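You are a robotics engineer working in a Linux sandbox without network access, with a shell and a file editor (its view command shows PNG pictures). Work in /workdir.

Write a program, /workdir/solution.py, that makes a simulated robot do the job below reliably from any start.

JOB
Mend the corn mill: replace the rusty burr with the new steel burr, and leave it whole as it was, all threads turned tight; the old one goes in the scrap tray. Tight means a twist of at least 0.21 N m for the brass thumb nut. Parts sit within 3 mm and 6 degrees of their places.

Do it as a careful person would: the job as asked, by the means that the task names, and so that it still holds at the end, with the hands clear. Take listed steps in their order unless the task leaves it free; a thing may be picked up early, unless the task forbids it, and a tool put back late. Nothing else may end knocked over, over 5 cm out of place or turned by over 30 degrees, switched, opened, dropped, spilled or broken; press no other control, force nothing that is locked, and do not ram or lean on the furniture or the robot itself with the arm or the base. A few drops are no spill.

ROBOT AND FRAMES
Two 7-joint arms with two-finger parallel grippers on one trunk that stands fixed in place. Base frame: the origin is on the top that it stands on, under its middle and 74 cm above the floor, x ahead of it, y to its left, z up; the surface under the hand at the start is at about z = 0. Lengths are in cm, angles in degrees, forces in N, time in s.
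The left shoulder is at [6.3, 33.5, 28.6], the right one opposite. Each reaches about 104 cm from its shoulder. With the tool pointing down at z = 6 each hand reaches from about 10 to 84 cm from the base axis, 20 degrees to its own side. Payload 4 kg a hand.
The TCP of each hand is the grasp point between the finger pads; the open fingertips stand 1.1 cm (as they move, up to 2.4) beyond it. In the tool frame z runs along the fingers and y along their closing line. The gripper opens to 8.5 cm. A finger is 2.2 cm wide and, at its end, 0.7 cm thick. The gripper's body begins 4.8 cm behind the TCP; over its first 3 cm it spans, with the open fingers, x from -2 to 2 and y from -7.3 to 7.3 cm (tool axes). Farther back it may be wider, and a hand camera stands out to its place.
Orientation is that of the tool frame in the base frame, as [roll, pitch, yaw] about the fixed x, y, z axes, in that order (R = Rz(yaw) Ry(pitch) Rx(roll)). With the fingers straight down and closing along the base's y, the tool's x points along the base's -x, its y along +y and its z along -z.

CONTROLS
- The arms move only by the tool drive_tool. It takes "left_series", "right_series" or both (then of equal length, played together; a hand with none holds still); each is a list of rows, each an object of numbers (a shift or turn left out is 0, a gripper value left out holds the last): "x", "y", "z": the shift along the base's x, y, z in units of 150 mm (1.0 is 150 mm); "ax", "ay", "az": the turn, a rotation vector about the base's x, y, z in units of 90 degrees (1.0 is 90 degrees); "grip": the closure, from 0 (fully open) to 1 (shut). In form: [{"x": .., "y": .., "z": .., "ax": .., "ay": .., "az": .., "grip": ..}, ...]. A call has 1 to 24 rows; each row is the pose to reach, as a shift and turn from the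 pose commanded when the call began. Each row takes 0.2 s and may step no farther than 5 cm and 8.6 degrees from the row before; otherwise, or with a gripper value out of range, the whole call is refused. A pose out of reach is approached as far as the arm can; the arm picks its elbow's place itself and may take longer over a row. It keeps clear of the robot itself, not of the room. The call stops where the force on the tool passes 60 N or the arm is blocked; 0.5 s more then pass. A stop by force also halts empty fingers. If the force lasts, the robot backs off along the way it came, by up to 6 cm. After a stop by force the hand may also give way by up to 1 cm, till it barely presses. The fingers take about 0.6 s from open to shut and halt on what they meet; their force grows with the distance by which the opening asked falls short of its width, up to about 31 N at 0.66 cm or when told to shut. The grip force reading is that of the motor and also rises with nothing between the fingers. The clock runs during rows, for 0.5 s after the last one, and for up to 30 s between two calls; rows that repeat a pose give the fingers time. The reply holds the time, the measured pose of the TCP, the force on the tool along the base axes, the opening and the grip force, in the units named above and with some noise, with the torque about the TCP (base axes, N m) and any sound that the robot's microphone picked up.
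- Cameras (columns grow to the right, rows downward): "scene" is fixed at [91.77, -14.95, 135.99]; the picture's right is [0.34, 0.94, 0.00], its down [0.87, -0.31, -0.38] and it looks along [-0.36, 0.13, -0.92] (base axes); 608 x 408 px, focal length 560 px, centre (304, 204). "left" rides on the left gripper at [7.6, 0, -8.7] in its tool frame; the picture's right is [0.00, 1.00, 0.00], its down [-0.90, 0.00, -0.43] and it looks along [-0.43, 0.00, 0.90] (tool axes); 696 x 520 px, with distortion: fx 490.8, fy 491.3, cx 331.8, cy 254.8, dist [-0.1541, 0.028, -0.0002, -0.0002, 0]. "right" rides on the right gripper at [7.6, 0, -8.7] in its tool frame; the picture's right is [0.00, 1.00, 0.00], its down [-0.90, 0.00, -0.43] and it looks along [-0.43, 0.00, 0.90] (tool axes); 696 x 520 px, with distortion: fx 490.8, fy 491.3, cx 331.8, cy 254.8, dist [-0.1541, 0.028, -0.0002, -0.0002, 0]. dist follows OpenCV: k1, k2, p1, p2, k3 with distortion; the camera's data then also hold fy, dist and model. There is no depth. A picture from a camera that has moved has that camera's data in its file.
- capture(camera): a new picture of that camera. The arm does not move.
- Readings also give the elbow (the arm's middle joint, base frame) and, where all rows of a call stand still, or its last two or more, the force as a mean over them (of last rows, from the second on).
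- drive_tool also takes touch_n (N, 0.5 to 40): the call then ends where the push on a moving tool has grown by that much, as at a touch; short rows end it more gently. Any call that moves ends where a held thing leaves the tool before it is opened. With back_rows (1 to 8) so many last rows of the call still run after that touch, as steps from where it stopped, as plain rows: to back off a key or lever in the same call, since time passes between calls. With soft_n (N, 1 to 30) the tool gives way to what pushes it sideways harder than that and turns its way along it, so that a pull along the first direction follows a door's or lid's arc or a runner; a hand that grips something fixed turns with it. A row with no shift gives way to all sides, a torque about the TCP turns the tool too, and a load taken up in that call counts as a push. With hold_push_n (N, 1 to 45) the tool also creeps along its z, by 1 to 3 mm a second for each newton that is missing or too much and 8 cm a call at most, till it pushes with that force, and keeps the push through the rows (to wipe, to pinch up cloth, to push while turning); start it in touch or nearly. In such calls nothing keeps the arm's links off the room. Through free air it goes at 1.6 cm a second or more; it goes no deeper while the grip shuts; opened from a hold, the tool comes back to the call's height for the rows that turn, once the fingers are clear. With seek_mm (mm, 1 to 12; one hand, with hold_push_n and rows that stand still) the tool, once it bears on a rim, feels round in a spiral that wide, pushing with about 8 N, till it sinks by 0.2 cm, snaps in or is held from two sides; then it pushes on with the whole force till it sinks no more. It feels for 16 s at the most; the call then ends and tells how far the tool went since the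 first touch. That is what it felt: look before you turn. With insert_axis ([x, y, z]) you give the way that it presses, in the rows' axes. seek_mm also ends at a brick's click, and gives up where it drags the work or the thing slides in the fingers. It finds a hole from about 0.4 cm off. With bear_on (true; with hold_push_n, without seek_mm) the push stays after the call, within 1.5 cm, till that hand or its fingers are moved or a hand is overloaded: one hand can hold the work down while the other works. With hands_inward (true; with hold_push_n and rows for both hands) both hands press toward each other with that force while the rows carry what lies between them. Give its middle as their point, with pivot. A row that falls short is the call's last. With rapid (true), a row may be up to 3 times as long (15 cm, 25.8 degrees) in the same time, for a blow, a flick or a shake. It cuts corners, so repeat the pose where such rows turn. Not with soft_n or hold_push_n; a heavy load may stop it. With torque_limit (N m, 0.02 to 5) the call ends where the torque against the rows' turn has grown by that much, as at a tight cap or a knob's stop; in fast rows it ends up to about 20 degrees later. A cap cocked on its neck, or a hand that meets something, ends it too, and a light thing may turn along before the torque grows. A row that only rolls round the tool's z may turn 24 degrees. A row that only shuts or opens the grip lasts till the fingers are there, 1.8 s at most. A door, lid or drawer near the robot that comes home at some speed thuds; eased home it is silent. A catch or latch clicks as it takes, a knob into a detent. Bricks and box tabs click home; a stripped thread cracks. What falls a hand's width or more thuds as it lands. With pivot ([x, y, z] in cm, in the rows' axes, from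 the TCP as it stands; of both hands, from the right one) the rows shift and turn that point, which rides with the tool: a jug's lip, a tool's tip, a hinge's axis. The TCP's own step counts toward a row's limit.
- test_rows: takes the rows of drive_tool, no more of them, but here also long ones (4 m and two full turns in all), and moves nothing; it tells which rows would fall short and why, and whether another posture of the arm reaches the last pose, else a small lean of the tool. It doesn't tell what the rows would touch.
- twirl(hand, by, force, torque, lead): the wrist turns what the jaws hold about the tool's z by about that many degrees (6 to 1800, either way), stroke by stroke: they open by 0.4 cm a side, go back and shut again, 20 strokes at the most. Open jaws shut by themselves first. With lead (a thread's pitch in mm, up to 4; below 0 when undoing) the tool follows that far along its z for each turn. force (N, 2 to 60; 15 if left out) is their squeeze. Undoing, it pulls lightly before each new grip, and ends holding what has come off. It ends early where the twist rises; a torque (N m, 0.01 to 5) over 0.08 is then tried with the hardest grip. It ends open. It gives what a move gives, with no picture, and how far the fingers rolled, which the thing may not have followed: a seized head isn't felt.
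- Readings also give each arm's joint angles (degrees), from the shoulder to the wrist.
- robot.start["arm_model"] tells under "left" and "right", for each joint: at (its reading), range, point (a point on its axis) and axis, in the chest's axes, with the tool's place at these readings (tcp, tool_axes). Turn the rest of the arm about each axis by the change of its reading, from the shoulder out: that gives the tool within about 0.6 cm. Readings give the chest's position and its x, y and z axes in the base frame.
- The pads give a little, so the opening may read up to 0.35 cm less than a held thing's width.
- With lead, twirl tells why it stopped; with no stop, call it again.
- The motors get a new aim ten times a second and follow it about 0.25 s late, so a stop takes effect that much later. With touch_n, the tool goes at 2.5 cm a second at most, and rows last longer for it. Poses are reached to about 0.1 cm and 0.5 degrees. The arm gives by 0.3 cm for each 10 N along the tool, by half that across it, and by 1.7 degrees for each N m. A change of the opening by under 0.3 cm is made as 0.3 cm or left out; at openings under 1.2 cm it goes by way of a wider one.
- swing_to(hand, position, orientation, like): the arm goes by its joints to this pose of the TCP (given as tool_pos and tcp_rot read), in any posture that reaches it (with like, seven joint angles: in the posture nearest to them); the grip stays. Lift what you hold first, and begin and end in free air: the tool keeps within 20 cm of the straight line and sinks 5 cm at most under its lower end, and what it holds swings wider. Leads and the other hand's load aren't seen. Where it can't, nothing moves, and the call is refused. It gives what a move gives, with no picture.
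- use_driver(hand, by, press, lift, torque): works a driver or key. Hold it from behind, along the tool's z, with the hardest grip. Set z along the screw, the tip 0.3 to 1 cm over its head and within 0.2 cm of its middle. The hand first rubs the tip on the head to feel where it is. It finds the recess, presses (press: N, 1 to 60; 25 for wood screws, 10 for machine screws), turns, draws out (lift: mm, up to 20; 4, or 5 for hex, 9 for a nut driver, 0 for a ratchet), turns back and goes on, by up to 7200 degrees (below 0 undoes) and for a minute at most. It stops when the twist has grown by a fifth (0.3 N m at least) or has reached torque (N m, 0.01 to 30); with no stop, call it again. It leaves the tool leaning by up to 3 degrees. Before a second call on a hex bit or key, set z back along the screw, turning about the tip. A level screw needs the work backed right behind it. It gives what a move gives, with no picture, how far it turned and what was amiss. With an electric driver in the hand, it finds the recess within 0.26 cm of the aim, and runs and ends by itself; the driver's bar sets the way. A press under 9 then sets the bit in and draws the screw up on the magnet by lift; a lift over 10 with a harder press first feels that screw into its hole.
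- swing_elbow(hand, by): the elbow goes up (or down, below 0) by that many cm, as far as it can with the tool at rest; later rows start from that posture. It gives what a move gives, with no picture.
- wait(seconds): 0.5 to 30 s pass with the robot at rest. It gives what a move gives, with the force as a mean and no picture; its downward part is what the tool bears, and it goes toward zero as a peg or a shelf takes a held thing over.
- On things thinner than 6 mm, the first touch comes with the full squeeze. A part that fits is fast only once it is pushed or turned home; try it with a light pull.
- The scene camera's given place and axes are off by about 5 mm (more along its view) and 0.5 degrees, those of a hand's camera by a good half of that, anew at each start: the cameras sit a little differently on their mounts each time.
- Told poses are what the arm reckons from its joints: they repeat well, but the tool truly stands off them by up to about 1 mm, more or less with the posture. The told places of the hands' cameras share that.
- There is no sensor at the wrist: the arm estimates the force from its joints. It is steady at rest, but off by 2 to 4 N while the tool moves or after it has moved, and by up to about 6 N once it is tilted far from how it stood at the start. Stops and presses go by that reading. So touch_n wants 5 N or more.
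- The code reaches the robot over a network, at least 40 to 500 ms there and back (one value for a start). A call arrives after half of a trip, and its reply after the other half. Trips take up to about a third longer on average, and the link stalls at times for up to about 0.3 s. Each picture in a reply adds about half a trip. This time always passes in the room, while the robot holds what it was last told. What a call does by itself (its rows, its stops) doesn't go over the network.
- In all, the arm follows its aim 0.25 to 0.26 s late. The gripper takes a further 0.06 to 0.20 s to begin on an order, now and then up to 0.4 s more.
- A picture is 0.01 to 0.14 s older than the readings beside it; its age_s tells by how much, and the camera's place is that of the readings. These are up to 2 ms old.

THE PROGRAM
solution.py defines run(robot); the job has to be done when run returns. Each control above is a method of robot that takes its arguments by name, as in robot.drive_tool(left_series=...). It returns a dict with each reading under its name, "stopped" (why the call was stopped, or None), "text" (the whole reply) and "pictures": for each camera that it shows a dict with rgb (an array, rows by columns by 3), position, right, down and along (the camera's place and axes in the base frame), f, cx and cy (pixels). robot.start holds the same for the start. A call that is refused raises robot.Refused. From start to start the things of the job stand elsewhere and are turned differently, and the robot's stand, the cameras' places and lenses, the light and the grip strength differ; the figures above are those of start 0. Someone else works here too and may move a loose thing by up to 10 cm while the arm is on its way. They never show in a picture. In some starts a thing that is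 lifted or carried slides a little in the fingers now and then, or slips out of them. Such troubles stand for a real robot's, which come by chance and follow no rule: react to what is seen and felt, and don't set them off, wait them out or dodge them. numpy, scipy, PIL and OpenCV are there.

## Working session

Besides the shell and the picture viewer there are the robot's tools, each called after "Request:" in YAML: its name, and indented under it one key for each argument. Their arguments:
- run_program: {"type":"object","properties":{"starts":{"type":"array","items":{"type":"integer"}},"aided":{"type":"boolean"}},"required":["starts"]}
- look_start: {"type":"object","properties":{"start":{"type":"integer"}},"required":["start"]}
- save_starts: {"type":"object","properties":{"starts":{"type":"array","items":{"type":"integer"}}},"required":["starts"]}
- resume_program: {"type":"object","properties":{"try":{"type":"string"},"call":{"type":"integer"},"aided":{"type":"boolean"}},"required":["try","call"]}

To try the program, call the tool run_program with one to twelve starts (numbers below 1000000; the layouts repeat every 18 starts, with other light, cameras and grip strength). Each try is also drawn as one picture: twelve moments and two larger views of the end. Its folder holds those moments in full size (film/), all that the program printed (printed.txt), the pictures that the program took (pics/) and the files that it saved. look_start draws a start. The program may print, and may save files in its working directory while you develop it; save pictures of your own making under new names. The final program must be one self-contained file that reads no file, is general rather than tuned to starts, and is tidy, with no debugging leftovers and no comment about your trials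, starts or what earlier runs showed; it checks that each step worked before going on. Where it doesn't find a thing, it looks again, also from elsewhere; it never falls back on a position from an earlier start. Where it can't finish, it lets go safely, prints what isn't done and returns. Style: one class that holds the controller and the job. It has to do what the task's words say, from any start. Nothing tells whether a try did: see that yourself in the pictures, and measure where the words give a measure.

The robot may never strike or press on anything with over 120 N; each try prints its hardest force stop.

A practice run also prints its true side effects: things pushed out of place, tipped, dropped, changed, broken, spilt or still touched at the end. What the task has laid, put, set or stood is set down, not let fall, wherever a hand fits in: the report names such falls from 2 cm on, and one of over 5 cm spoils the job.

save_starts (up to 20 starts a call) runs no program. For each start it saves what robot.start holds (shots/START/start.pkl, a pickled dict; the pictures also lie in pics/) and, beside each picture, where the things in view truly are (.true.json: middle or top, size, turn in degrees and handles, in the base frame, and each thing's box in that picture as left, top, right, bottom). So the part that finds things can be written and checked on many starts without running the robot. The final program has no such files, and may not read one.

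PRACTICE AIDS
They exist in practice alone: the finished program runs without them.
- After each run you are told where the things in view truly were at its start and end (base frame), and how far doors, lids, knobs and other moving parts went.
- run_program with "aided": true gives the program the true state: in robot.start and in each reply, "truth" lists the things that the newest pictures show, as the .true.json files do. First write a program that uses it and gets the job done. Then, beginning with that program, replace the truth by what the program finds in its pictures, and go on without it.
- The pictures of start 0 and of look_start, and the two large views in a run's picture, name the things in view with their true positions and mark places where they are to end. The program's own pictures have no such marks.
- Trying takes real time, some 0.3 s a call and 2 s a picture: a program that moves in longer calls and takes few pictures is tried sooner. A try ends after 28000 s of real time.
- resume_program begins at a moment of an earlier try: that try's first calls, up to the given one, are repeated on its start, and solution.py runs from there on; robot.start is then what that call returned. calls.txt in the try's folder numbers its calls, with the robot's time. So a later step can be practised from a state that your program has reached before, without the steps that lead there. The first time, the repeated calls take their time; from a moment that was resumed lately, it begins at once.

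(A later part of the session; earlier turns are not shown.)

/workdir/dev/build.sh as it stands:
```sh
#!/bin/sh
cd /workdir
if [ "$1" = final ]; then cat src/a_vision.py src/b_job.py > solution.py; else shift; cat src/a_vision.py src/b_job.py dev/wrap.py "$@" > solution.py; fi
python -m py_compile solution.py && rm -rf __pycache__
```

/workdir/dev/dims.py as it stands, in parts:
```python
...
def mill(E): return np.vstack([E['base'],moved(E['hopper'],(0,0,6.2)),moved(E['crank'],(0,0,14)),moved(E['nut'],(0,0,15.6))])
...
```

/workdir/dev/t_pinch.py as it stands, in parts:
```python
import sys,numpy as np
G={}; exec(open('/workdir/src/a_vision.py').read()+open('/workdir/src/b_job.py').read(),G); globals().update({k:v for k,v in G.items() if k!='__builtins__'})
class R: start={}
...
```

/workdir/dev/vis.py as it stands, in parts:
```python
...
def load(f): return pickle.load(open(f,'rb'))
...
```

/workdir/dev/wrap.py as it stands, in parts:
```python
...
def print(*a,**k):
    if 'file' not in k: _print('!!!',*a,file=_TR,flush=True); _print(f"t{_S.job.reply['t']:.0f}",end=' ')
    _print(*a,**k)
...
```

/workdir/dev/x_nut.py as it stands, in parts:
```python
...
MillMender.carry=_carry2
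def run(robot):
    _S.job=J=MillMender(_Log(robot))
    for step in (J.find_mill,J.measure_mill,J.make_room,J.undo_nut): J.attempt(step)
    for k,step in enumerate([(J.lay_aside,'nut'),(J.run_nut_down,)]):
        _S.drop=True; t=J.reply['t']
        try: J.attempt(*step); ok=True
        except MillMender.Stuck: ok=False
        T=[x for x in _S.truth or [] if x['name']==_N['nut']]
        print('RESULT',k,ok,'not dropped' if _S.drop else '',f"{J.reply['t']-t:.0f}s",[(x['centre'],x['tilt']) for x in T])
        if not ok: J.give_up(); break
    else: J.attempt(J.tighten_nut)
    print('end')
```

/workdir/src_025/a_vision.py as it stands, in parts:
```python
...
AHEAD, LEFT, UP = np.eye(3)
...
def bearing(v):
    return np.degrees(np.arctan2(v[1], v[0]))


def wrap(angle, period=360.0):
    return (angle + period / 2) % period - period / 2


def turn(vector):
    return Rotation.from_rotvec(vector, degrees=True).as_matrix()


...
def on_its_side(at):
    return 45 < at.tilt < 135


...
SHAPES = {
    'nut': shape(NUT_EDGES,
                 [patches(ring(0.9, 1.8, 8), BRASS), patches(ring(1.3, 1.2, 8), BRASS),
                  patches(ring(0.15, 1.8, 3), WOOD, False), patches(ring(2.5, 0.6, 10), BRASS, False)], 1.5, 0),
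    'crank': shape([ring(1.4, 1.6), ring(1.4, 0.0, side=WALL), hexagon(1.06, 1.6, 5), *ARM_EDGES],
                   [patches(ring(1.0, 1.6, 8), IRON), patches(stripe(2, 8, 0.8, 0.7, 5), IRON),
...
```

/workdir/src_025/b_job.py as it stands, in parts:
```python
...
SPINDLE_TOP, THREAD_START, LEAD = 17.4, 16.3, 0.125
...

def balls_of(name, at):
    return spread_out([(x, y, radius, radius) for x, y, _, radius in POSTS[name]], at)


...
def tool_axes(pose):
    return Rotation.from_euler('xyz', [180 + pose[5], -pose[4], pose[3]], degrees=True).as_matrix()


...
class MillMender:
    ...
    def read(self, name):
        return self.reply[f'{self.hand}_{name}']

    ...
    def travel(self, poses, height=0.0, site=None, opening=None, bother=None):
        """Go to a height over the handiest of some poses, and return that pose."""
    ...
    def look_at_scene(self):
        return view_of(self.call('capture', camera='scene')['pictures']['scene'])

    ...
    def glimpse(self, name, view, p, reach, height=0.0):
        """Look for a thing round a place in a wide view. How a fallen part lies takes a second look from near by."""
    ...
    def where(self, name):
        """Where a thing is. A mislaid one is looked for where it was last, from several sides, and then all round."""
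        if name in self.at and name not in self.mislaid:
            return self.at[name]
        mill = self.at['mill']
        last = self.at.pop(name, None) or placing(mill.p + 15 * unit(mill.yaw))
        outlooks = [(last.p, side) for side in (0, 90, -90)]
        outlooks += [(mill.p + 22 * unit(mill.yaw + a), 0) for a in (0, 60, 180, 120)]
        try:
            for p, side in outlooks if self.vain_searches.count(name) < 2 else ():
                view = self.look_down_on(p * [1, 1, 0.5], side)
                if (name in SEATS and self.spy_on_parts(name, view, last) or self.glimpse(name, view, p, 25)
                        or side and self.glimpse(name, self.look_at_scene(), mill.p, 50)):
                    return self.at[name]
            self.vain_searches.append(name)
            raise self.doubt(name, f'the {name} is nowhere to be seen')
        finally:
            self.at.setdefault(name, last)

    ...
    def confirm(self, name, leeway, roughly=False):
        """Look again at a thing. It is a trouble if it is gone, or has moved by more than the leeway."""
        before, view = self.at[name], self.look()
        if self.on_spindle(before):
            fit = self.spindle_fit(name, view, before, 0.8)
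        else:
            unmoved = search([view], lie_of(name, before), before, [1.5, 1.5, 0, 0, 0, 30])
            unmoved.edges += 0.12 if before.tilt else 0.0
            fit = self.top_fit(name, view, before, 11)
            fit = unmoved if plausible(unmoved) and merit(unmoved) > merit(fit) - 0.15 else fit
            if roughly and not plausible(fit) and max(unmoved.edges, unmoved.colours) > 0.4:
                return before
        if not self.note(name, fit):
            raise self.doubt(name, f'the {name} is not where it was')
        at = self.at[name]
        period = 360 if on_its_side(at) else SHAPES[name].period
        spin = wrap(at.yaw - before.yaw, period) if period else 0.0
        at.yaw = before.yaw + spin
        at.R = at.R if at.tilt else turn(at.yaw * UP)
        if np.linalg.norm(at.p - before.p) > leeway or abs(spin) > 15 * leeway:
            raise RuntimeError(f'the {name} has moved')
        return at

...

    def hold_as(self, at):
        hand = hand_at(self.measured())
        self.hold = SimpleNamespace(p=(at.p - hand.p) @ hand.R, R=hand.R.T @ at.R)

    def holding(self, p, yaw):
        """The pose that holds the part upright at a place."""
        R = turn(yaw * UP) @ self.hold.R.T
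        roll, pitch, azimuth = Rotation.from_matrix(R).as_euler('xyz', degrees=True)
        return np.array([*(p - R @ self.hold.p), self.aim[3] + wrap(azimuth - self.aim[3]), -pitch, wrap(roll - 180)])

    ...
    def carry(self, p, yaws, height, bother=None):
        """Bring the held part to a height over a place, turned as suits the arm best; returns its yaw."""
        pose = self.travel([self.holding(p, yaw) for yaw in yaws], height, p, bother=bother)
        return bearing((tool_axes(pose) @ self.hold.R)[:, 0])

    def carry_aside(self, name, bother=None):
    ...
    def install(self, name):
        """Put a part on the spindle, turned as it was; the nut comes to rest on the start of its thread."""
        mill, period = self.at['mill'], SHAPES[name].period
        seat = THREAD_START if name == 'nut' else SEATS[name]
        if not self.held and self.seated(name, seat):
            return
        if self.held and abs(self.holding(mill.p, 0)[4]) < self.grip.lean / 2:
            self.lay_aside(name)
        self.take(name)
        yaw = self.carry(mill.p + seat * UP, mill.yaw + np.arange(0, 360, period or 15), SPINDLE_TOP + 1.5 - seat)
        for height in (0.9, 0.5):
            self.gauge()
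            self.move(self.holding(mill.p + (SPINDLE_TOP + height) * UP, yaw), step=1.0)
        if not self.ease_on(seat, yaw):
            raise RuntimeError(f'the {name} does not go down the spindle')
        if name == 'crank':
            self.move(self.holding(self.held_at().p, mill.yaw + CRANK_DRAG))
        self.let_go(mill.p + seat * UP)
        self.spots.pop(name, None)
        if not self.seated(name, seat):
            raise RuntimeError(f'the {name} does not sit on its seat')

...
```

View /workdir/runs/025_start128/film.png

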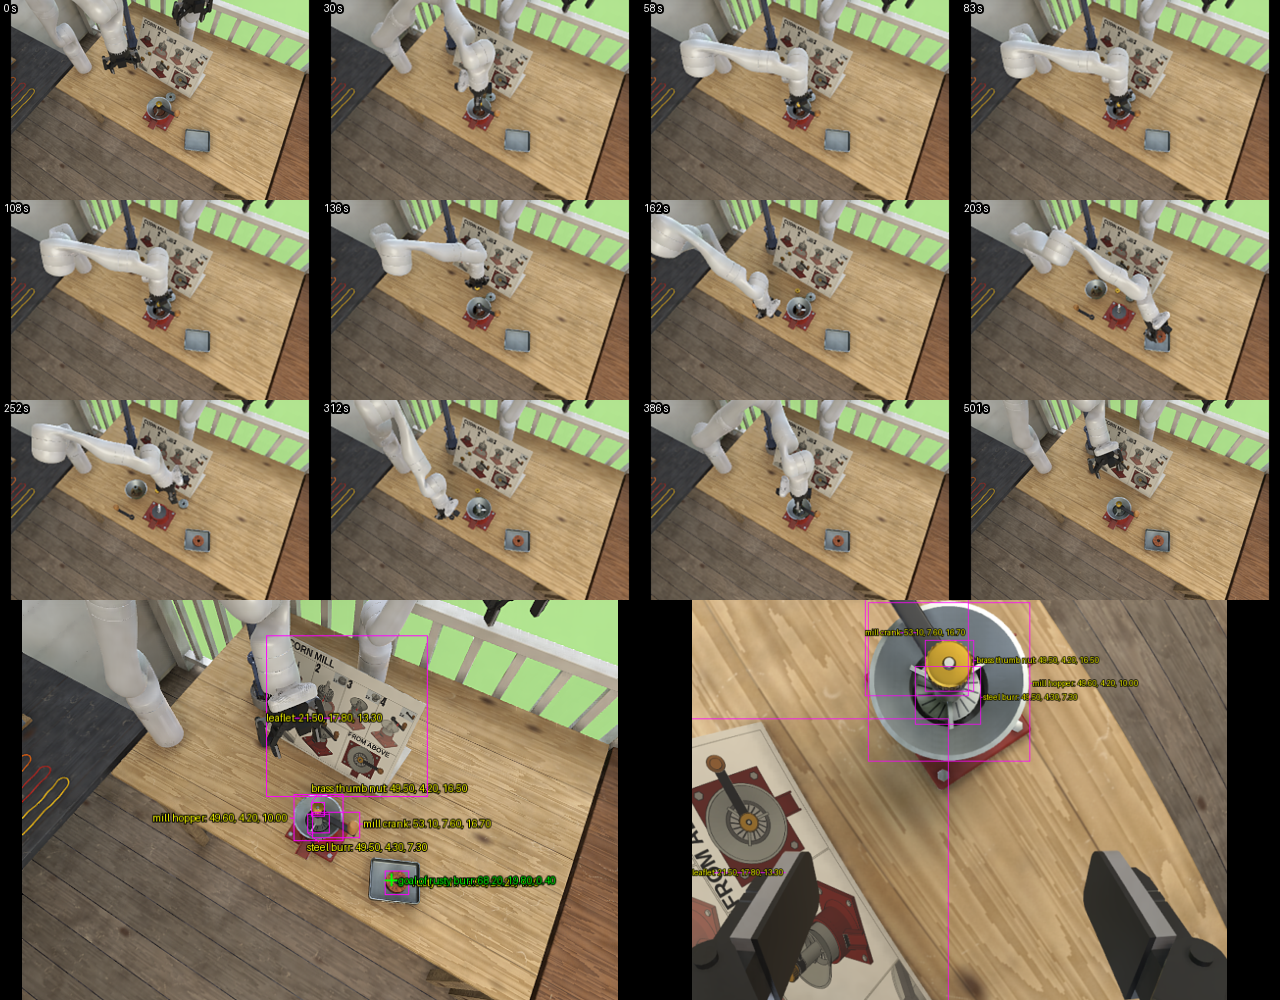

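```bash
cd /workdir && awk '{n=$4; if(n=="drive_tool")n="d"; if(n=="test_rows")n="t"; if(n=="capture")n="C"; if ($1%10==0) printf "\n[%s %s] ",$1,$2; printf "%s ",n; if(NF>4){printf "<%s> ",$0}}' runs/025_start128/calls.txt; echo; ls runs/025_start128/pics/*.png | wc -l; python - <<'EOF'
import json,glob
for f in sorted(glob.glob('/workdir/runs/025_start128/pics/*_right.json'))[-22:]:
    j=json.load(open(f)); print(f[-14:],[round(x,1) for x in j['position']],[round(x,2) for x in j['along']])
EOF
```

```text
d swing_to C d t t d C d 
[10 20.4] C d C d C t t t t d 
[20 32.5] C d C d d d d d d d 
[30 57.9] d d d d d d d d d d 
[40 89.3] d d d d d d d d d d 
[50 120.0] d d d d d d t d C d 
[60 139.9] d C d d C t d C d C 
[70 148.9] d d d C d t d d C d 
[80 164.1] d C d d C t d C d C 
[90 172.7] d d d C d t d C d d 
[100 184.9] C d d C t d C d C d 
[110 195.4] d d C d t d C d d t 
[120 206.5] d C d d t d C d d t 
[130 213.5] d C d d t d C d C C 
[140 220.3] d d C d d C t t t d 
[150 228.7] C d C d d d d t t d 
[160 241.1] d d d t d C t d C t 
[170 254.7] d C d C d d d C d swing_elbow 
[180 266.0] t d C d C d d C d d 
[190 279.8] C t d C d C d d d C 
[200 290.5] d t d C d C d d C d 
[210 304.4] d C t d C d C d d d 
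[220 314.4] C d t d d C d C d d 
[230 327.7] C d d d C t d C d C 
[240 337.8] d d d C d t d C d C 
[250 348.1] d d C d C d d C t d 
[260 361.6] d d C d C d d d d d 
[270 380.2] d d d d d d d d d d 
[280 411.4] d d d d d d d d d d 
[290 439.3] d t d d C d C d d twirl 
[300 493.3] twirl d C t d C C t d C 
78
250_right.json [50.0, -7.5, 13.7] [-0.31, -0.3, -0.9]
255_right.json [50.0, -7.4, 11.2] [-0.3, -0.3, -0.9]
260_right.json [46.1, 0.7, 30.1] [0.31, 0.3, -0.9]
262_right.json [46.1, 0.7, 29.4] [0.3, 0.3, -0.9]
265_right.json [46.1, 0.7, 25.2] [0.3, 0.31, -0.9]
270_right.json [46.4, 0.5, 32.3] [0.29, 0.32, -0.9]
273_right.json [38.4, 0.5, 18.6] [-0.21, 0.37, -0.9]
275_right.json [38.4, 0.5, 14.1] [-0.21, 0.37, -0.9]
279_right.json [38.4, 0.5, 11.7] [-0.21, 0.37, -0.9]
283_right.json [53.5, -2.5, 30.5] [-0.22, 0.37, -0.9]
286_right.json [53.5, -2.5, 29.9] [-0.22, 0.37, -0.9]
289_right.json [53.5, -2.5, 29.2] [-0.22, 0.37, -0.9]
291_right.json [53.4, -2.4, 28.0] [-0.22, 0.37, -0.9]
294_right.json [53.5, -2.5, 35.0] [-0.22, 0.37, -0.9]
299_right.json [42.1, 2.8, 35.0] [0.42, 0.08, -0.9]
301_right.json [42.1, 2.8, 30.4] [0.42, 0.08, -0.9]
335_right.json [48.2, 11.6, 34.4] [0.08, -0.42, -0.9]
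337_right.json [48.2, 11.6, 29.7] [0.08, -0.42, -0.9]
344_right.json [56.6, 1.5, 33.9] [-0.41, 0.15, -0.9]
347_right.json [53.7, 17.4, 35.3] [0.16, 0.03, -0.99]
348_right.json [53.7, 17.4, 35.3] [0.16, 0.03, -0.99]
351_right.json [43.9, 3.1, 42.0] [-0.1, -0.02, -1.0]
```

```bash
cd /workdir && ls -d runs/*_start{2,20,38,56,74,92,110,128} 2>/dev/null | tr '\n' ' '; echo; for d in runs/*_start{20,38,56,74}; do echo $d $(grep -c '!!! Trouble' $d/trace.txt); done; d=$(ls -d runs/*_start74 | tail -1); grep -n " scrap\|!!!" $d/trace.txt | cut -c1-200 | head -40; python - <<'EOF'
import json,glob
for f in sorted(glob.glob('/workdir/runs/025_start128/pics/*_right.json'))[24:42]:
    j=json.load(open(f)); print(f[-14:],[round(x,1) for x in j['position']],[round(x,2) for x in j['along']],[round(x,2) for x in j['right']])
EOF
```

```text
runs/009_start2 runs/010_start2 runs/011_start20 runs/012_start38 runs/013_start56 runs/019_start74 runs/021_start92 runs/024_start110 runs/025_start128 
runs/011_start20 0
runs/012_start38 5
runs/013_start56 28
runs/019_start74 5
63:!!! Trouble: the nut has slipped out of the fingers
92:!!! RESULT 0 True  32s [([34.5, 7.3, 0.9], 0)]
109:!!! Trouble: dropped nut
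160:!!! Trouble: the hopper has slipped out of the fingers
179:!!! Trouble: the hopper has slipped out of the fingers
208:!!! Trouble: the nut has slipped out of the fingers
358:!!! RESULT 1 True  386s [([49.5, 4.2, 17.3], 0)]
373:!!! end
134_right.json [50.8, 4.1, 23.2] [0.13, -0.01, -0.99] [-0.09, -1.0, 0.0]
138_right.json [50.8, 4.1, 20.7] [0.13, -0.01, -0.99] [-0.08, -1.0, 0.0]
143_right.json [69.2, 20.3, 22.7] [0.11, 0.06, -0.99] [0.5, -0.87, 0.0]
148_right.json [69.3, 20.5, 22.9] [0.11, 0.06, -0.99] [0.51, -0.86, 0.0]
153_right.json [69.3, 20.4, 22.6] [0.11, 0.06, -0.99] [0.5, -0.87, 0.0]
159_right.json [69.2, 20.4, 22.7] [0.12, 0.07, -0.99] [0.51, -0.86, 0.0]
164_right.json [69.3, 20.4, 22.8] [0.11, 0.06, -0.99] [0.5, -0.87, 0.0]
166_right.json [69.4, 20.5, 19.2] [0.12, 0.07, -0.99] [0.5, -0.87, -0.0]
167_right.json [69.3, 20.5, 18.5] [0.11, 0.06, -0.99] [0.5, -0.87, 0.0]
170_right.json [69.7, 20.8, 14.9] [0.11, 0.07, -0.99] [0.51, -0.86, -0.0]
174_right.json [69.8, 20.7, 21.8] [0.11, 0.07, -0.99] [0.51, -0.86, -0.0]
179_right.json [39.7, 18.0, 19.8] [0.04, -0.18, -0.98] [0.98, 0.22, -0.0]
181_right.json [39.7, 18.1, 15.2] [0.04, -0.18, -0.98] [0.98, 0.22, -0.0]
195_right.json [45.8, 13.6, 38.0] [-0.01, -0.1, -0.99] [0.99, -0.13, 0.0]
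198_right.json [46.4, 17.2, 28.3] [-0.01, -0.09, -1.0] [0.99, -0.13, -0.0]
202_right.json [45.7, 19.9, 21.5] [-0.11, 0.07, -0.99] [0.58, 0.82, -0.0]
204_right.json [45.6, 19.9, 17.1] [-0.11, 0.07, -0.99] [0.58, 0.82, -0.0]
208_right.json [45.6, 20.0, 14.5] [-0.11, 0.07, -0.99] [0.58, 0.82, -0.0]
```

View /workdir/runs/025_start120/film.png

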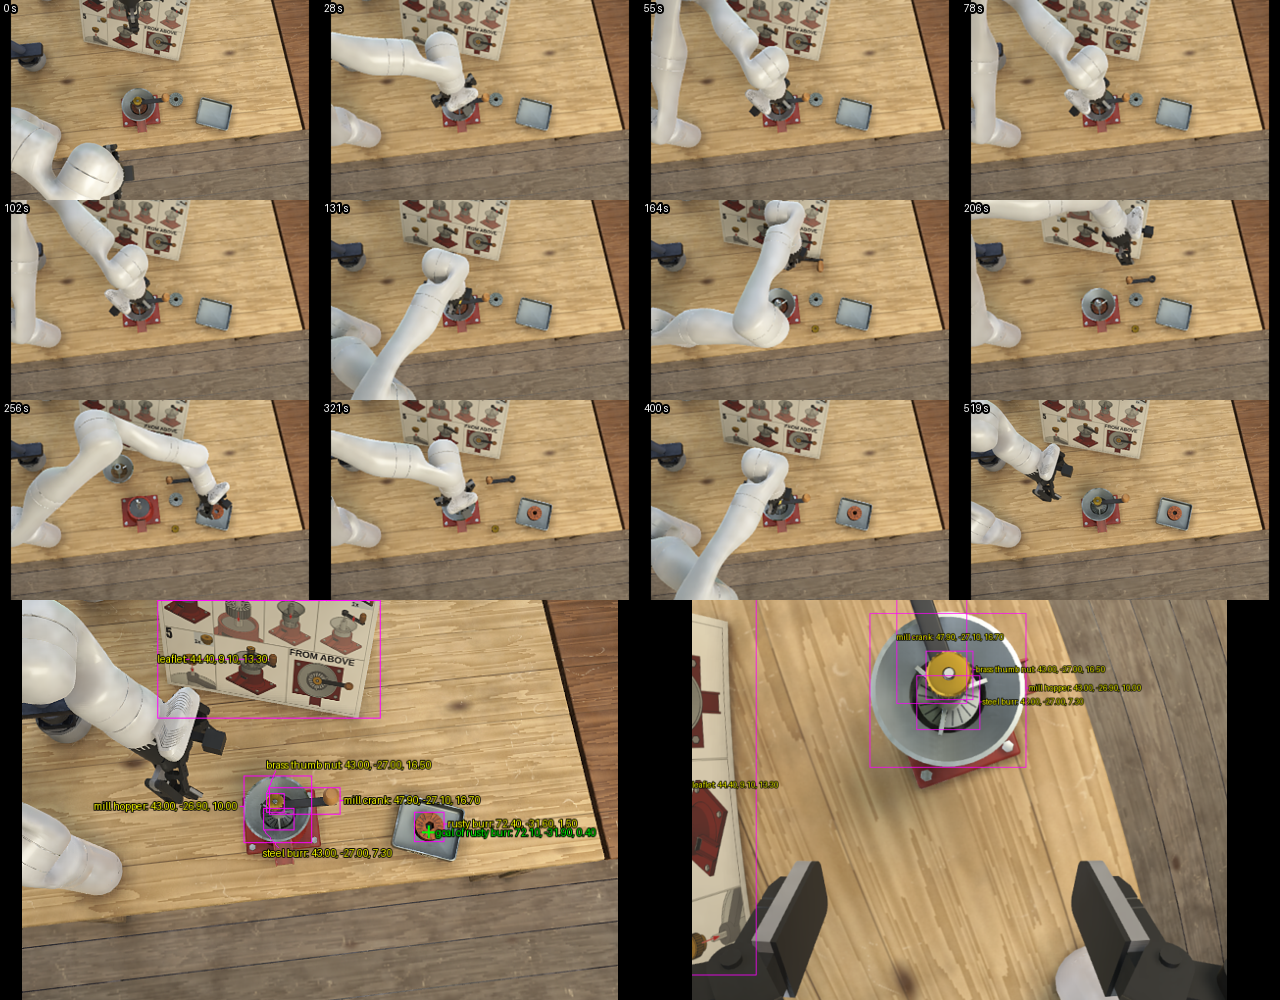

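```bash
cd /workdir; python - <<'EOF'
p='src/b_job.py'; s=open(p).read()
def rep(a,b):
    global s
    assert s.count(a)==1,(s.count(a),a)
    s=s.replace(a,b)
rep("""def balls_of(name, at):
""","""def least_turned(name, at, before):
    \"\"\"A thing's place, reached from an earlier one by the least turn that its symmetry allows.\"\"\"
    period = 360 if on_its_side(at) else SHAPES[name].period
    yaw = before.yaw + (wrap(at.yaw - before.yaw, period) if period else 0.0)
    return SimpleNamespace(**dict(vars(at), yaw=yaw, R=at.R if at.tilt else turn(yaw * UP)))


def balls_of(name, at):
""")
rep("""        at = self.at[name]
        period = 360 if on_its_side(at) else SHAPES[name].period
        spin = wrap(at.yaw - before.yaw, period) if period else 0.0
        at.yaw = before.yaw + spin
        at.R = at.R if at.tilt else turn(at.yaw * UP)
        if np.linalg.norm(at.p - before.p) > leeway or abs(spin) > 15 * leeway:
""","""        at = self.at[name] = least_turned(name, self.at[name], before)
        if np.linalg.norm(at.p - before.p) > leeway or abs(at.yaw - before.yaw) > 15 * leeway:
""")
rep("""                        or side and self.glimpse(name, self.look_at_scene(), mill.p, 50)):
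                    return self.at[name]
""","""                        or side and self.glimpse(name, self.look_at_scene(), mill.p, 50)):
                    self.at[name] = least_turned(name, self.at[name], last)
                    return self.at[name]
""")
rep("""        pose = self.travel([self.holding(p, yaw) for yaw in yaws], height, p, bother=bother)
        return bearing((tool_axes(pose) @ self.hold.R)[:, 0])
""","""        return self.held_yaw(self.travel([self.holding(p, yaw) for yaw in yaws], height, p, bother=bother))
""")
rep("""    def hold_as(self, at):
""","""    def held_yaw(self, pose):
        return bearing((tool_axes(pose) @ self.hold.R)[:, 0])

    def hold_as(self, at):
""")
rep("""        yaw = self.carry(mill.p + seat * UP, mill.yaw + np.arange(0, 360, period or 15), SPINDLE_TOP + 1.5 - seat)
""","""        yaw = self.carry(mill.p + seat * UP, mill.yaw + np.arange(0, 360, period or 15), SPINDLE_TOP + 1.5 - seat,
                         bother=lambda pose: (name == 'hopper') * abs(wrap(self.held_yaw(pose) - mill.yaw)) / 12)
""")
open(p,'w').write(s)
EOF
python - <<'EOF'
import json,glob
for f in sorted(glob.glob('/workdir/runs/025_start120/pics/*_right.json')):
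    j=json.load(open(f)); print(f[-14:-11],[round(x) for x in j['position']],end='; ')
EOF
```

```text
000 [29, -51, 45]; 005 [54, -26, 57]; 011 [40, -20, 36]; 013 [50, -26, 36]; 016 [46, -34, 33]; 018 [37, -32, 33]; 025 [37, -32, 34]; 027 [37, -32, 30]; 080 [62, -31, 15]; 083 [62, -31, 11]; 086 [62, -31, 18]; 091 [38, -27, 32]; 093 [38, -27, 28]; 098 [38, -27, 25]; 107 [45, -15, 43]; 111 [60, -4, 29]; 115 [61, -13, 21]; 117 [61, -12, 17]; 135 [60, -15, 38]; 138 [52, -14, 28]; 141 [50, -28, 30]; 144 [50, -28, 25]; 148 [50, -28, 23]; 152 [43, -11, 20]; 156 [43, -11, 17]; 159 [43, -11, 24]; 162 [44, -28, 28]; 164 [44, -28, 23]; 169 [44, -28, 21]; 173 [73, -33, 23]; 175 [73, -33, 18]; 176 [73, -33, 18]; 180 [73, -33, 15]; 183 [73, -33, 22]; 187 [59, -25, 21]; 189 [59, -25, 17]; 194 [58, -25, 15]; 198 [43, -28, 33]; 200 [43, -28, 34]; 204 [43, -28, 21]; 207 [43, -28, 29]; 210 [39, -17, 24]; 212 [39, -17, 19]; 216 [39, -17, 16]; 221 [46, -34, 35]; 223 [46, -34, 35]; 226 [46, -34, 23]; 230 [46, -34, 30]; 233 [70, -16, 18]; 235 [70, -16, 14]; 239 [70, -16, 11]; 245 [38, -27, 30]; 247 [38, -27, 30]; 250 [38, -27, 25]; 254 [38, -27, 32]; 259 [61, -31, 19]; 261 [61, -31, 14]; 265 [61, -31, 12]; 269 [48, -22, 30]; 271 [48, -22, 30]; 274 [48, -22, 28]; 278 [48, -22, 35]; 281 [36, -24, 35]; 283 [36, -24, 30]; 316 [45, -20, 34]; 318 [46, -20, 30]; 325 [46, -34, 34]; 328 [59, -24, 35]; 329 [59, -24, 35]; 332 [37, -25, 42]; 
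```

```bash
cd /workdir && python - <<'EOF'
s=open('dev/x_nut.py').read()
s=s.replace("def run(robot):\n","_plain=run\ndef run(robot):\n    if _NUM>118: return _plain(robot)\n")
open('dev/x_mix.py','w').write(s)
EOF
sh dev/build.sh dev; timeout 250 python dev/dry.py 1 2>&1 | tail -2; sh dev/build.sh dev dev/x_mix.py
```

```text
t342 The mill is mended.
t342 cpu 6
```

Request:
run_program:
  starts: [109,110,118,120,121,124,128,129,146,164,182,125]
  aided: true

```text
start 109: the program ran to its end; ended at 571 s after 323 calls; force stops 0; side effects: none; picture: runs/026_start109/film.png
truly, at the start (base frame, cm): steel burr middle [50.7, -37.2, 1.1], turned 46.0 degrees; mill hopper middle [43.0, -27.0, 10.0], turned 0.0 degrees; mill crank middle [47.9, -27.0, 16.7], turned 0.0 degrees; brass thumb nut middle [43.0, -27.0, 16.5], turned 0.0 degrees; rusty burr middle [43.0, -27.0, 7.3], turned 0.0 degrees; scrap top [69.5, -23.3, 0.4], turned -31.0 degrees; leaflet middle [46.1, 15.1, 13.3], turned 12.0 degrees
truly, at the end (base frame, cm): steel burr middle [50.7, -37.2, 1.1], turned 46.0 degrees; mill hopper middle [43.0, -27.0, 10.0], turned 2.0 degrees; mill crank middle [47.9, -27.1, 16.7], turned -1.0 degrees; brass thumb nut middle [43.0, -27.0, 16.5], turned 66.0 degrees; rusty burr middle [43.0, -27.0, 7.3], turned 0.0 degrees; scrap top [69.5, -23.3, 0.4], turned -31.0 degrees; scrap tray middle [69.5, -23.3, 1.3], turned -31.0 degrees; leaflet middle [46.1, 15.1, 13.3], turned 12.0 degrees
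t135 Trouble: dropped nut
t248 RESULT 0 True  119s [([59.5, -31.3, 0.9], 0)]
t331 Trouble: dropped nut
t514 RESULT 1 True  266s [([43.0, -27.0, 17.3], 0)]
t570 end

start 110: the program ran to its end; ended at 904 s after 470 calls; force stops 0; side effects: none; picture: runs/026_start110/film.png
truly, at the start (base frame, cm): steel burr middle [40.7, 13.4, 1.1], turned -77.0 degrees; mill hopper middle [49.5, 4.2, 10.0], turned 45.0 degrees; mill crank middle [53.0, 7.7, 16.7], turned 45.0 degrees; brass thumb nut middle [49.5, 4.2, 16.5], turned 45.0 degrees; rusty burr middle [49.5, 4.2, 7.3], turned 45.0 degrees; scrap top [68.2, 19.8, 0.4], turned 69.0 degrees; leaflet middle [21.5, 17.8, 13.3], turned 41.0 degrees
truly, at the end (base frame, cm): steel burr middle [40.7, 13.4, 1.1], turned -77.0 degrees; mill hopper middle [49.5, 4.3, 10.0], turned 46.0 degrees; mill crank middle [53.1, 7.8, 16.3], turned 45.0 degrees; brass thumb nut middle [47.0, 12.7, 1.5], turned -5.0 degrees; rusty burr middle [49.5, 4.2, 7.3], turned 45.0 degrees; scrap top [68.2, 19.8, 0.4], turned 69.0 degrees; scrap tray middle [68.2, 19.8, 1.3], turned 69.0 degrees; leaflet middle [21.5, 17.8, 13.3], turned 41.0 degrees
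t158 Trouble: dropped nut
t424 Trouble: the nut will not stand
t472 RESULT 0 True  319s [([38.2, -21.3, 0.9], 0)]
t512 Trouble: the crank has moved
t573 Trouble: dropped nut
t603 Trouble: the nut is not where it was
t633 Trouble: the nut is not where it was
t712 Trouble: the nut is not where it was
t744 Trouble: the nut is not where it was
t773 Trouble: the nut is not where it was
t838 Trouble: the nut is not where it was
t900 Trouble: the nut is not where it was
t904 RESULT 1 False  432s [([47.0, 12.7, 1.5], 90)]
t904 end

start 118: the program ran to its end; ended at 839 s after 503 calls; force stops 0; side effects: none; picture: runs/026_start118/film.png
truly, at the start (base frame, cm): steel burr middle [26.2, -12.5, 1.1], turned -32.0 degrees; mill hopper middle [17.0, -17.0, 10.0], turned 90.0 degrees; mill crank middle [17.0, -12.1, 16.7], turned 90.0 degrees; brass thumb nut middle [17.0, -17.0, 16.5], turned 90.0 degrees; rusty burr middle [17.0, -17.0, 7.3], turned 90.0 degrees; scrap top [14.6, 9.8, 0.4], turned -79.0 degrees
truly, at the end (base frame, cm): steel burr middle [26.2, -12.5, 1.1], turned -32.0 degrees; mill hopper middle [17.0, -17.0, 10.0], turned 101.0 degrees; mill crank middle [17.2, -12.1, 16.7], turned 88.0 degrees; brass thumb nut middle [17.0, -17.0, 16.5], turned -173.0 degrees; rusty burr middle [17.0, -17.0, 7.3], turned 90.0 degrees; scrap top [14.6, 9.8, 0.4], turned -79.0 degrees; scrap tray middle [14.6, 9.8, 1.3], turned -79.0 degrees; leaflet middle [-21.8, -7.6, 13.3], turned 80.0 degrees
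t141 Trouble: dropped nut
t314 RESULT 0 True  178s [([30.9, -21.6, 0.9], 0)]
t391 Trouble: dropped nut
t782 RESULT 1 True  469s [([17.0, -17.0, 17.3], 0)]
t838 end

start 120: the program ran to its end; ended at 291 s after 120 calls; force stops 0; side effects: cm nut on the floor; picture: runs/026_start120/film.png
truly, at the start (base frame, cm): steel burr middle [57.8, -24.2, 1.1], turned 36.0 degrees; mill hopper middle [43.0, -27.0, 10.0], turned 0.0 degrees; mill crank middle [47.9, -27.0, 16.7], turned 0.0 degrees; brass thumb nut middle [43.0, -27.0, 16.5], turned 0.0 degrees; rusty burr middle [43.0, -27.0, 7.3], turned 0.0 degrees; scrap top [72.1, -31.9, 0.4], turned -21.0 degrees; leaflet middle [44.3, 8.6, 13.3], turned -19.0 degrees
truly, at the end (base frame, cm): steel burr middle [57.8, -24.2, 1.1], turned 36.0 degrees; mill hopper middle [43.0, -27.0, 10.0], turned 0.0 degrees; mill crank middle [48.0, -26.9, 16.4], turned 1.0 degrees; brass thumb nut middle [1059.6, 170.0, -72.4], turned -164.0 degrees; rusty burr middle [43.0, -27.0, 7.3], turned 0.0 degrees; scrap top [72.1, -31.9, 0.4], turned -21.0 degrees; leaflet middle [44.3, 8.6, 13.3], turned -19.0 degrees
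t136 Trouble: the nut has slipped out of the fingers
t199 Trouble: the arm finds no way there
t211 Trouble: the nut is nowhere to be seen
t279 Trouble: the arm finds no way there
t291 Trouble: the nut is nowhere to be seen
t291 Trouble: the nut is nowhere to be seen
t291 Trouble: the nut is nowhere to be seen
t291 Trouble: the nut is nowhere to be seen
t291 Trouble: the nut is nowhere to be seen
t291 Trouble: the nut is nowhere to be seen
t291 Not done: take the nut off, take the crank off, take the hopper off, put the rusty burr in the tray, fit the steel burr, fit the hopper, fit the crank, screw the nut on, tighten the nut, check the work.
t291 cpu 92

start 121: the program ran to its end; ended at 569 s after 269 calls; force stops 0; side effects: none; picture: runs/026_start121/film.png
truly, at the start (base frame, cm): steel burr middle [21.0, -2.7, 1.1], turned 166.0 degrees; mill hopper middle [17.0, -17.0, 10.0], turned 90.0 degrees; mill crank middle [17.0, -12.1, 16.7], turned 90.0 degrees; brass thumb nut middle [17.0, -17.0, 16.5], turned 90.0 degrees; scrap top [16.3, 15.7, 0.4], turned 77.0 degrees
truly, at the end (base frame, cm): steel burr middle [17.0, -17.0, 7.3], turned -30.0 degrees; mill hopper middle [17.1, -17.0, 10.0], turned 90.0 degrees; mill crank middle [17.1, -12.1, 16.7], turned 88.0 degrees; brass thumb nut middle [17.0, -17.0, 16.5], turned -60.0 degrees; rusty burr middle [16.2, 15.6, 1.5], turned 50.0 degrees; scrap top [16.3, 15.7, 0.4], turned 77.0 degrees; scrap tray middle [16.3, 15.7, 1.3], turned 77.0 degrees
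t568 The mill is mended.
t568 cpu 31

start 124: the program ran to its end; ended at 508 s after 270 calls; force stops 0; side effects: none; picture: runs/026_start124/film.png
truly, at the start (base frame, cm): steel burr middle [24.5, 6.1, 1.1], turned 136.0 degrees; mill hopper middle [17.0, -7.0, 10.0], turned 90.0 degrees; mill crank middle [17.0, -2.1, 16.7], turned 90.0 degrees; brass thumb nut middle [17.0, -7.0, 16.5], turned 90.0 degrees; rusty burr middle [17.0, -7.0, 7.3], turned 90.0 degrees; scrap top [13.1, 18.6, 0.4], turned 91.0 degrees
truly, at the end (base frame, cm): steel burr middle [17.0, -7.0, 7.3], turned 150.0 degrees; mill hopper middle [17.0, -7.1, 10.0], turned 90.0 degrees; mill crank middle [17.2, -2.1, 16.7], turned 88.0 degrees; brass thumb nut middle [17.0, -7.0, 16.5], turned -171.0 degrees; rusty burr middle [13.0, 18.5, 1.5], turned 50.0 degrees; scrap top [13.1, 18.6, 0.4], turned 91.0 degrees; scrap tray middle [13.1, 18.6, 1.3], turned 91.0 degrees
t500 Trouble: the arm finds no way there
t508 The mill is mended.
t508 cpu 30

start 128: the program ran to its end; ended at 499 s after 294 calls; force stops 0; side effects: none; picture: runs/026_start128/film.png
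truly, at the start (base frame, cm): steel burr middle [40.7, 13.4, 1.1], turned -77.0 degrees; mill hopper middle [49.5, 4.2, 10.0], turned 45.0 degrees; mill crank middle [53.0, 7.7, 16.7], turned 45.0 degrees; brass thumb nut middle [49.5, 4.2, 16.5], turned 45.0 degrees; rusty burr middle [49.5, 4.2, 7.3], turned 45.0 degrees; scrap top [68.2, 19.8, 0.4], turned 69.0 degrees; leaflet middle [21.5, 17.8, 13.3], turned 41.0 degrees
truly, at the end (base frame, cm): steel burr middle [49.5, 4.2, 7.3], turned -75.0 degrees; mill hopper middle [49.5, 4.2, 10.0], turned 45.0 degrees; mill crank middle [53.1, 7.5, 16.7], turned 42.0 degrees; brass thumb nut middle [49.5, 4.2, 16.5], turned -87.0 degrees; rusty burr middle [67.9, 19.7, 1.5], turned 80.0 degrees; scrap top [68.2, 19.8, 0.4], turned 69.0 degrees; leaflet middle [21.5, 17.8, 13.3], turned 41.0 degrees
t202 Trouble: the arm fell short
t203 Trouble: the arm fell short
t498 The mill is mended.
t498 cpu 36

start 129: the program ran to its end; ended at 498 s after 264 calls; force stops 0; side effects: none; picture: runs/026_start129/film.png
truly, at the start (base frame, cm): steel burr middle [55.3, 2.9, 1.1], turned -92.0 degrees; mill hopper middle [42.4, -2.8, 10.0], turned 45.0 degrees; mill crank middle [45.9, 0.6, 16.7], turned 45.0 degrees; brass thumb nut middle [42.4, -2.8, 16.5], turned 45.0 degrees; rusty burr middle [42.4, -2.8, 7.3], turned 45.0 degrees; scrap top [67.4, 15.9, 0.4], turned 83.0 degrees; leaflet middle [25.2, 15.7, 13.3], turned 50.0 degrees; scrap tray middle [67.4, 15.9, 1.3], turned 83.0 degrees
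truly, at the end (base frame, cm): steel burr middle [42.4, -2.9, 7.3], turned -75.0 degrees; mill hopper middle [42.4, -2.8, 10.0], turned 45.0 degrees; mill crank middle [46.0, 0.5, 16.7], turned 43.0 degrees; brass thumb nut middle [42.4, -2.8, 16.5], turned 147.0 degrees; rusty burr middle [67.6, 15.9, 1.5], turned -20.0 degrees; scrap top [67.4, 15.9, 0.4], turned 83.0 degrees; leaflet middle [25.2, 15.7, 13.3], turned 50.0 degrees
t497 The mill is mended.
t497 cpu 29

start 146: the program ran to its end; ended at 519 s after 288 calls; force stops 0; side effects: none; picture: runs/026_start146/film.png
truly, at the start (base frame, cm): steel burr middle [40.7, 13.4, 1.1], turned -77.0 degrees; mill hopper middle [49.5, 4.2, 10.0], turned 45.0 degrees; mill crank middle [53.0, 7.7, 16.7], turned 45.0 degrees; brass thumb nut middle [49.5, 4.2, 16.5], turned 45.0 degrees; rusty burr middle [49.5, 4.2, 7.3], turned 45.0 degrees; scrap top [68.2, 19.8, 0.4], turned 69.0 degrees; leaflet middle [21.5, 17.8, 13.3], turned 41.0 degrees
truly, at the end (base frame, cm): steel burr middle [49.5, 4.2, 7.3], turned -75.0 degrees; mill hopper middle [49.6, 4.2, 10.0], turned 45.0 degrees; mill crank middle [53.0, 7.6, 16.7], turned 43.0 degrees; brass thumb nut middle [49.5, 4.2, 16.5], turned -93.0 degrees; rusty burr middle [68.0, 19.6, 1.5], turned 80.0 degrees; scrap top [68.2, 19.8, 0.4], turned 69.0 degrees; leaflet middle [21.5, 17.8, 13.3], turned 41.0 degrees
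t519 The mill is mended.
t519 cpu 37

start 164: the program ran to its end; ended at 501 s after 273 calls; force stops 0; side effects: none; picture: runs/026_start164/film.png
truly, at the start (base frame, cm): steel burr middle [40.7, 13.4, 1.1], turned -77.0 degrees; mill hopper middle [49.5, 4.2, 10.0], turned 45.0 degrees; mill crank middle [53.0, 7.7, 16.7], turned 45.0 degrees; brass thumb nut middle [49.5, 4.2, 16.5], turned 45.0 degrees; rusty burr middle [49.5, 4.2, 7.3], turned 45.0 degrees; scrap top [68.2, 19.8, 0.4], turned 69.0 degrees; leaflet middle [21.5, 17.8, 13.3], turned 41.0 degrees
truly, at the end (base frame, cm): steel burr middle [49.5, 4.3, 7.3], turned -75.0 degrees; mill hopper middle [49.6, 4.2, 10.0], turned 45.0 degrees; mill crank middle [53.1, 7.6, 16.7], turned 43.0 degrees; brass thumb nut middle [49.5, 4.2, 16.5], turned -86.0 degrees; rusty burr middle [68.3, 19.9, 1.5], turned 0.0 degrees; scrap top [68.2, 19.8, 0.4], turned 69.0 degrees; leaflet middle [21.5, 17.8, 13.3], turned 41.0 degrees
t234 Trouble: the steel burr has moved
t500 The mill is mended.
t500 cpu 30

start 182: the program ran to its end; ended at 546 s after 303 calls; force stops 0; side effects: none; picture: runs/026_start182/film.png
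truly, at the start (base frame, cm): steel burr middle [40.7, 13.4, 1.1], turned -77.0 degrees; mill hopper middle [49.5, 4.3, 10.0], turned 45.0 degrees; mill crank middle [53.0, 7.7, 16.7], turned 45.0 degrees; brass thumb nut middle [49.5, 4.3, 16.5], turned 45.0 degrees; rusty burr middle [49.5, 4.3, 7.3], turned 45.0 degrees; scrap top [68.2, 19.9, 0.4], turned 69.0 degrees; leaflet middle [21.5, 17.8, 13.3], turned 41.0 degrees; scrap tray middle [68.2, 19.9, 1.3], turned 69.0 degrees
truly, at the end (base frame, cm): steel burr middle [49.5, 4.3, 7.3], turned -75.0 degrees; mill hopper middle [49.5, 4.3, 10.0], turned 45.0 degrees; mill crank middle [53.1, 7.6, 16.7], turned 43.0 degrees; brass thumb nut middle [49.5, 4.3, 16.5], turned -82.0 degrees; rusty burr middle [67.8, 19.5, 1.5], turned 0.0 degrees; scrap top [68.2, 19.9, 0.4], turned 69.0 degrees; leaflet middle [21.5, 17.8, 13.3], turned 41.0 degrees
t362 Trouble: the nut has slipped out of the fingers
t545 The mill is mended.
t545 cpu 44

start 125: the program ran to its end; ended at 526 s after 298 calls; force stops 0; side effects: cm nut on the floor; picture: runs/026_start125/film.png
truly, at the start (base frame, cm): steel burr middle [67.4, -26.1, 1.1], turned -135.0 degrees; mill hopper middle [53.0, -27.0, 10.0], turned 0.0 degrees; mill crank middle [57.9, -27.0, 16.7], turned 0.0 degrees; brass thumb nut middle [53.0, -27.0, 16.5], turned 0.0 degrees; rusty burr middle [53.0, -27.0, 7.3], turned 0.0 degrees; scrap top [82.4, -17.3, 0.4], turned -20.0 degrees; leaflet middle [43.8, 6.8, 13.3], turned 7.0 degrees
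truly, at the end (base frame, cm): steel burr middle [53.0, -27.0, 7.3], turned -120.0 degrees; mill hopper middle [53.0, -27.0, 10.0], turned -1.0 degrees; mill crank middle [58.1, -27.0, 16.3], turned 0.0 degrees; brass thumb nut middle [67.0, -29.6, -72.4], turned 155.0 degrees; rusty burr middle [82.4, -17.0, 1.5], turned 30.0 degrees; scrap top [82.4, -17.3, 0.4], turned -20.0 degrees; leaflet middle [43.8, 6.8, 13.3], turned 7.0 degrees
t182 Trouble: the crank has slipped out of the fingers
t254 Trouble: the rusty burr has slipped out of the fingers
t406 Trouble: the nut has slipped out of the fingers
t461 Trouble: the nut is nowhere to be seen
t525 Trouble: the nut is nowhere to be seen
t525 Trouble: the nut is nowhere to be seen
t525 Trouble: the nut is nowhere to be seen
t525 Trouble: the nut is nowhere to be seen
t525 Trouble: the nut is nowhere to be seen
t525 Trouble: the nut is nowhere to be seen
t525 Not done: screw the nut on, tighten the nut, check the work.
t525 cpu 106
```

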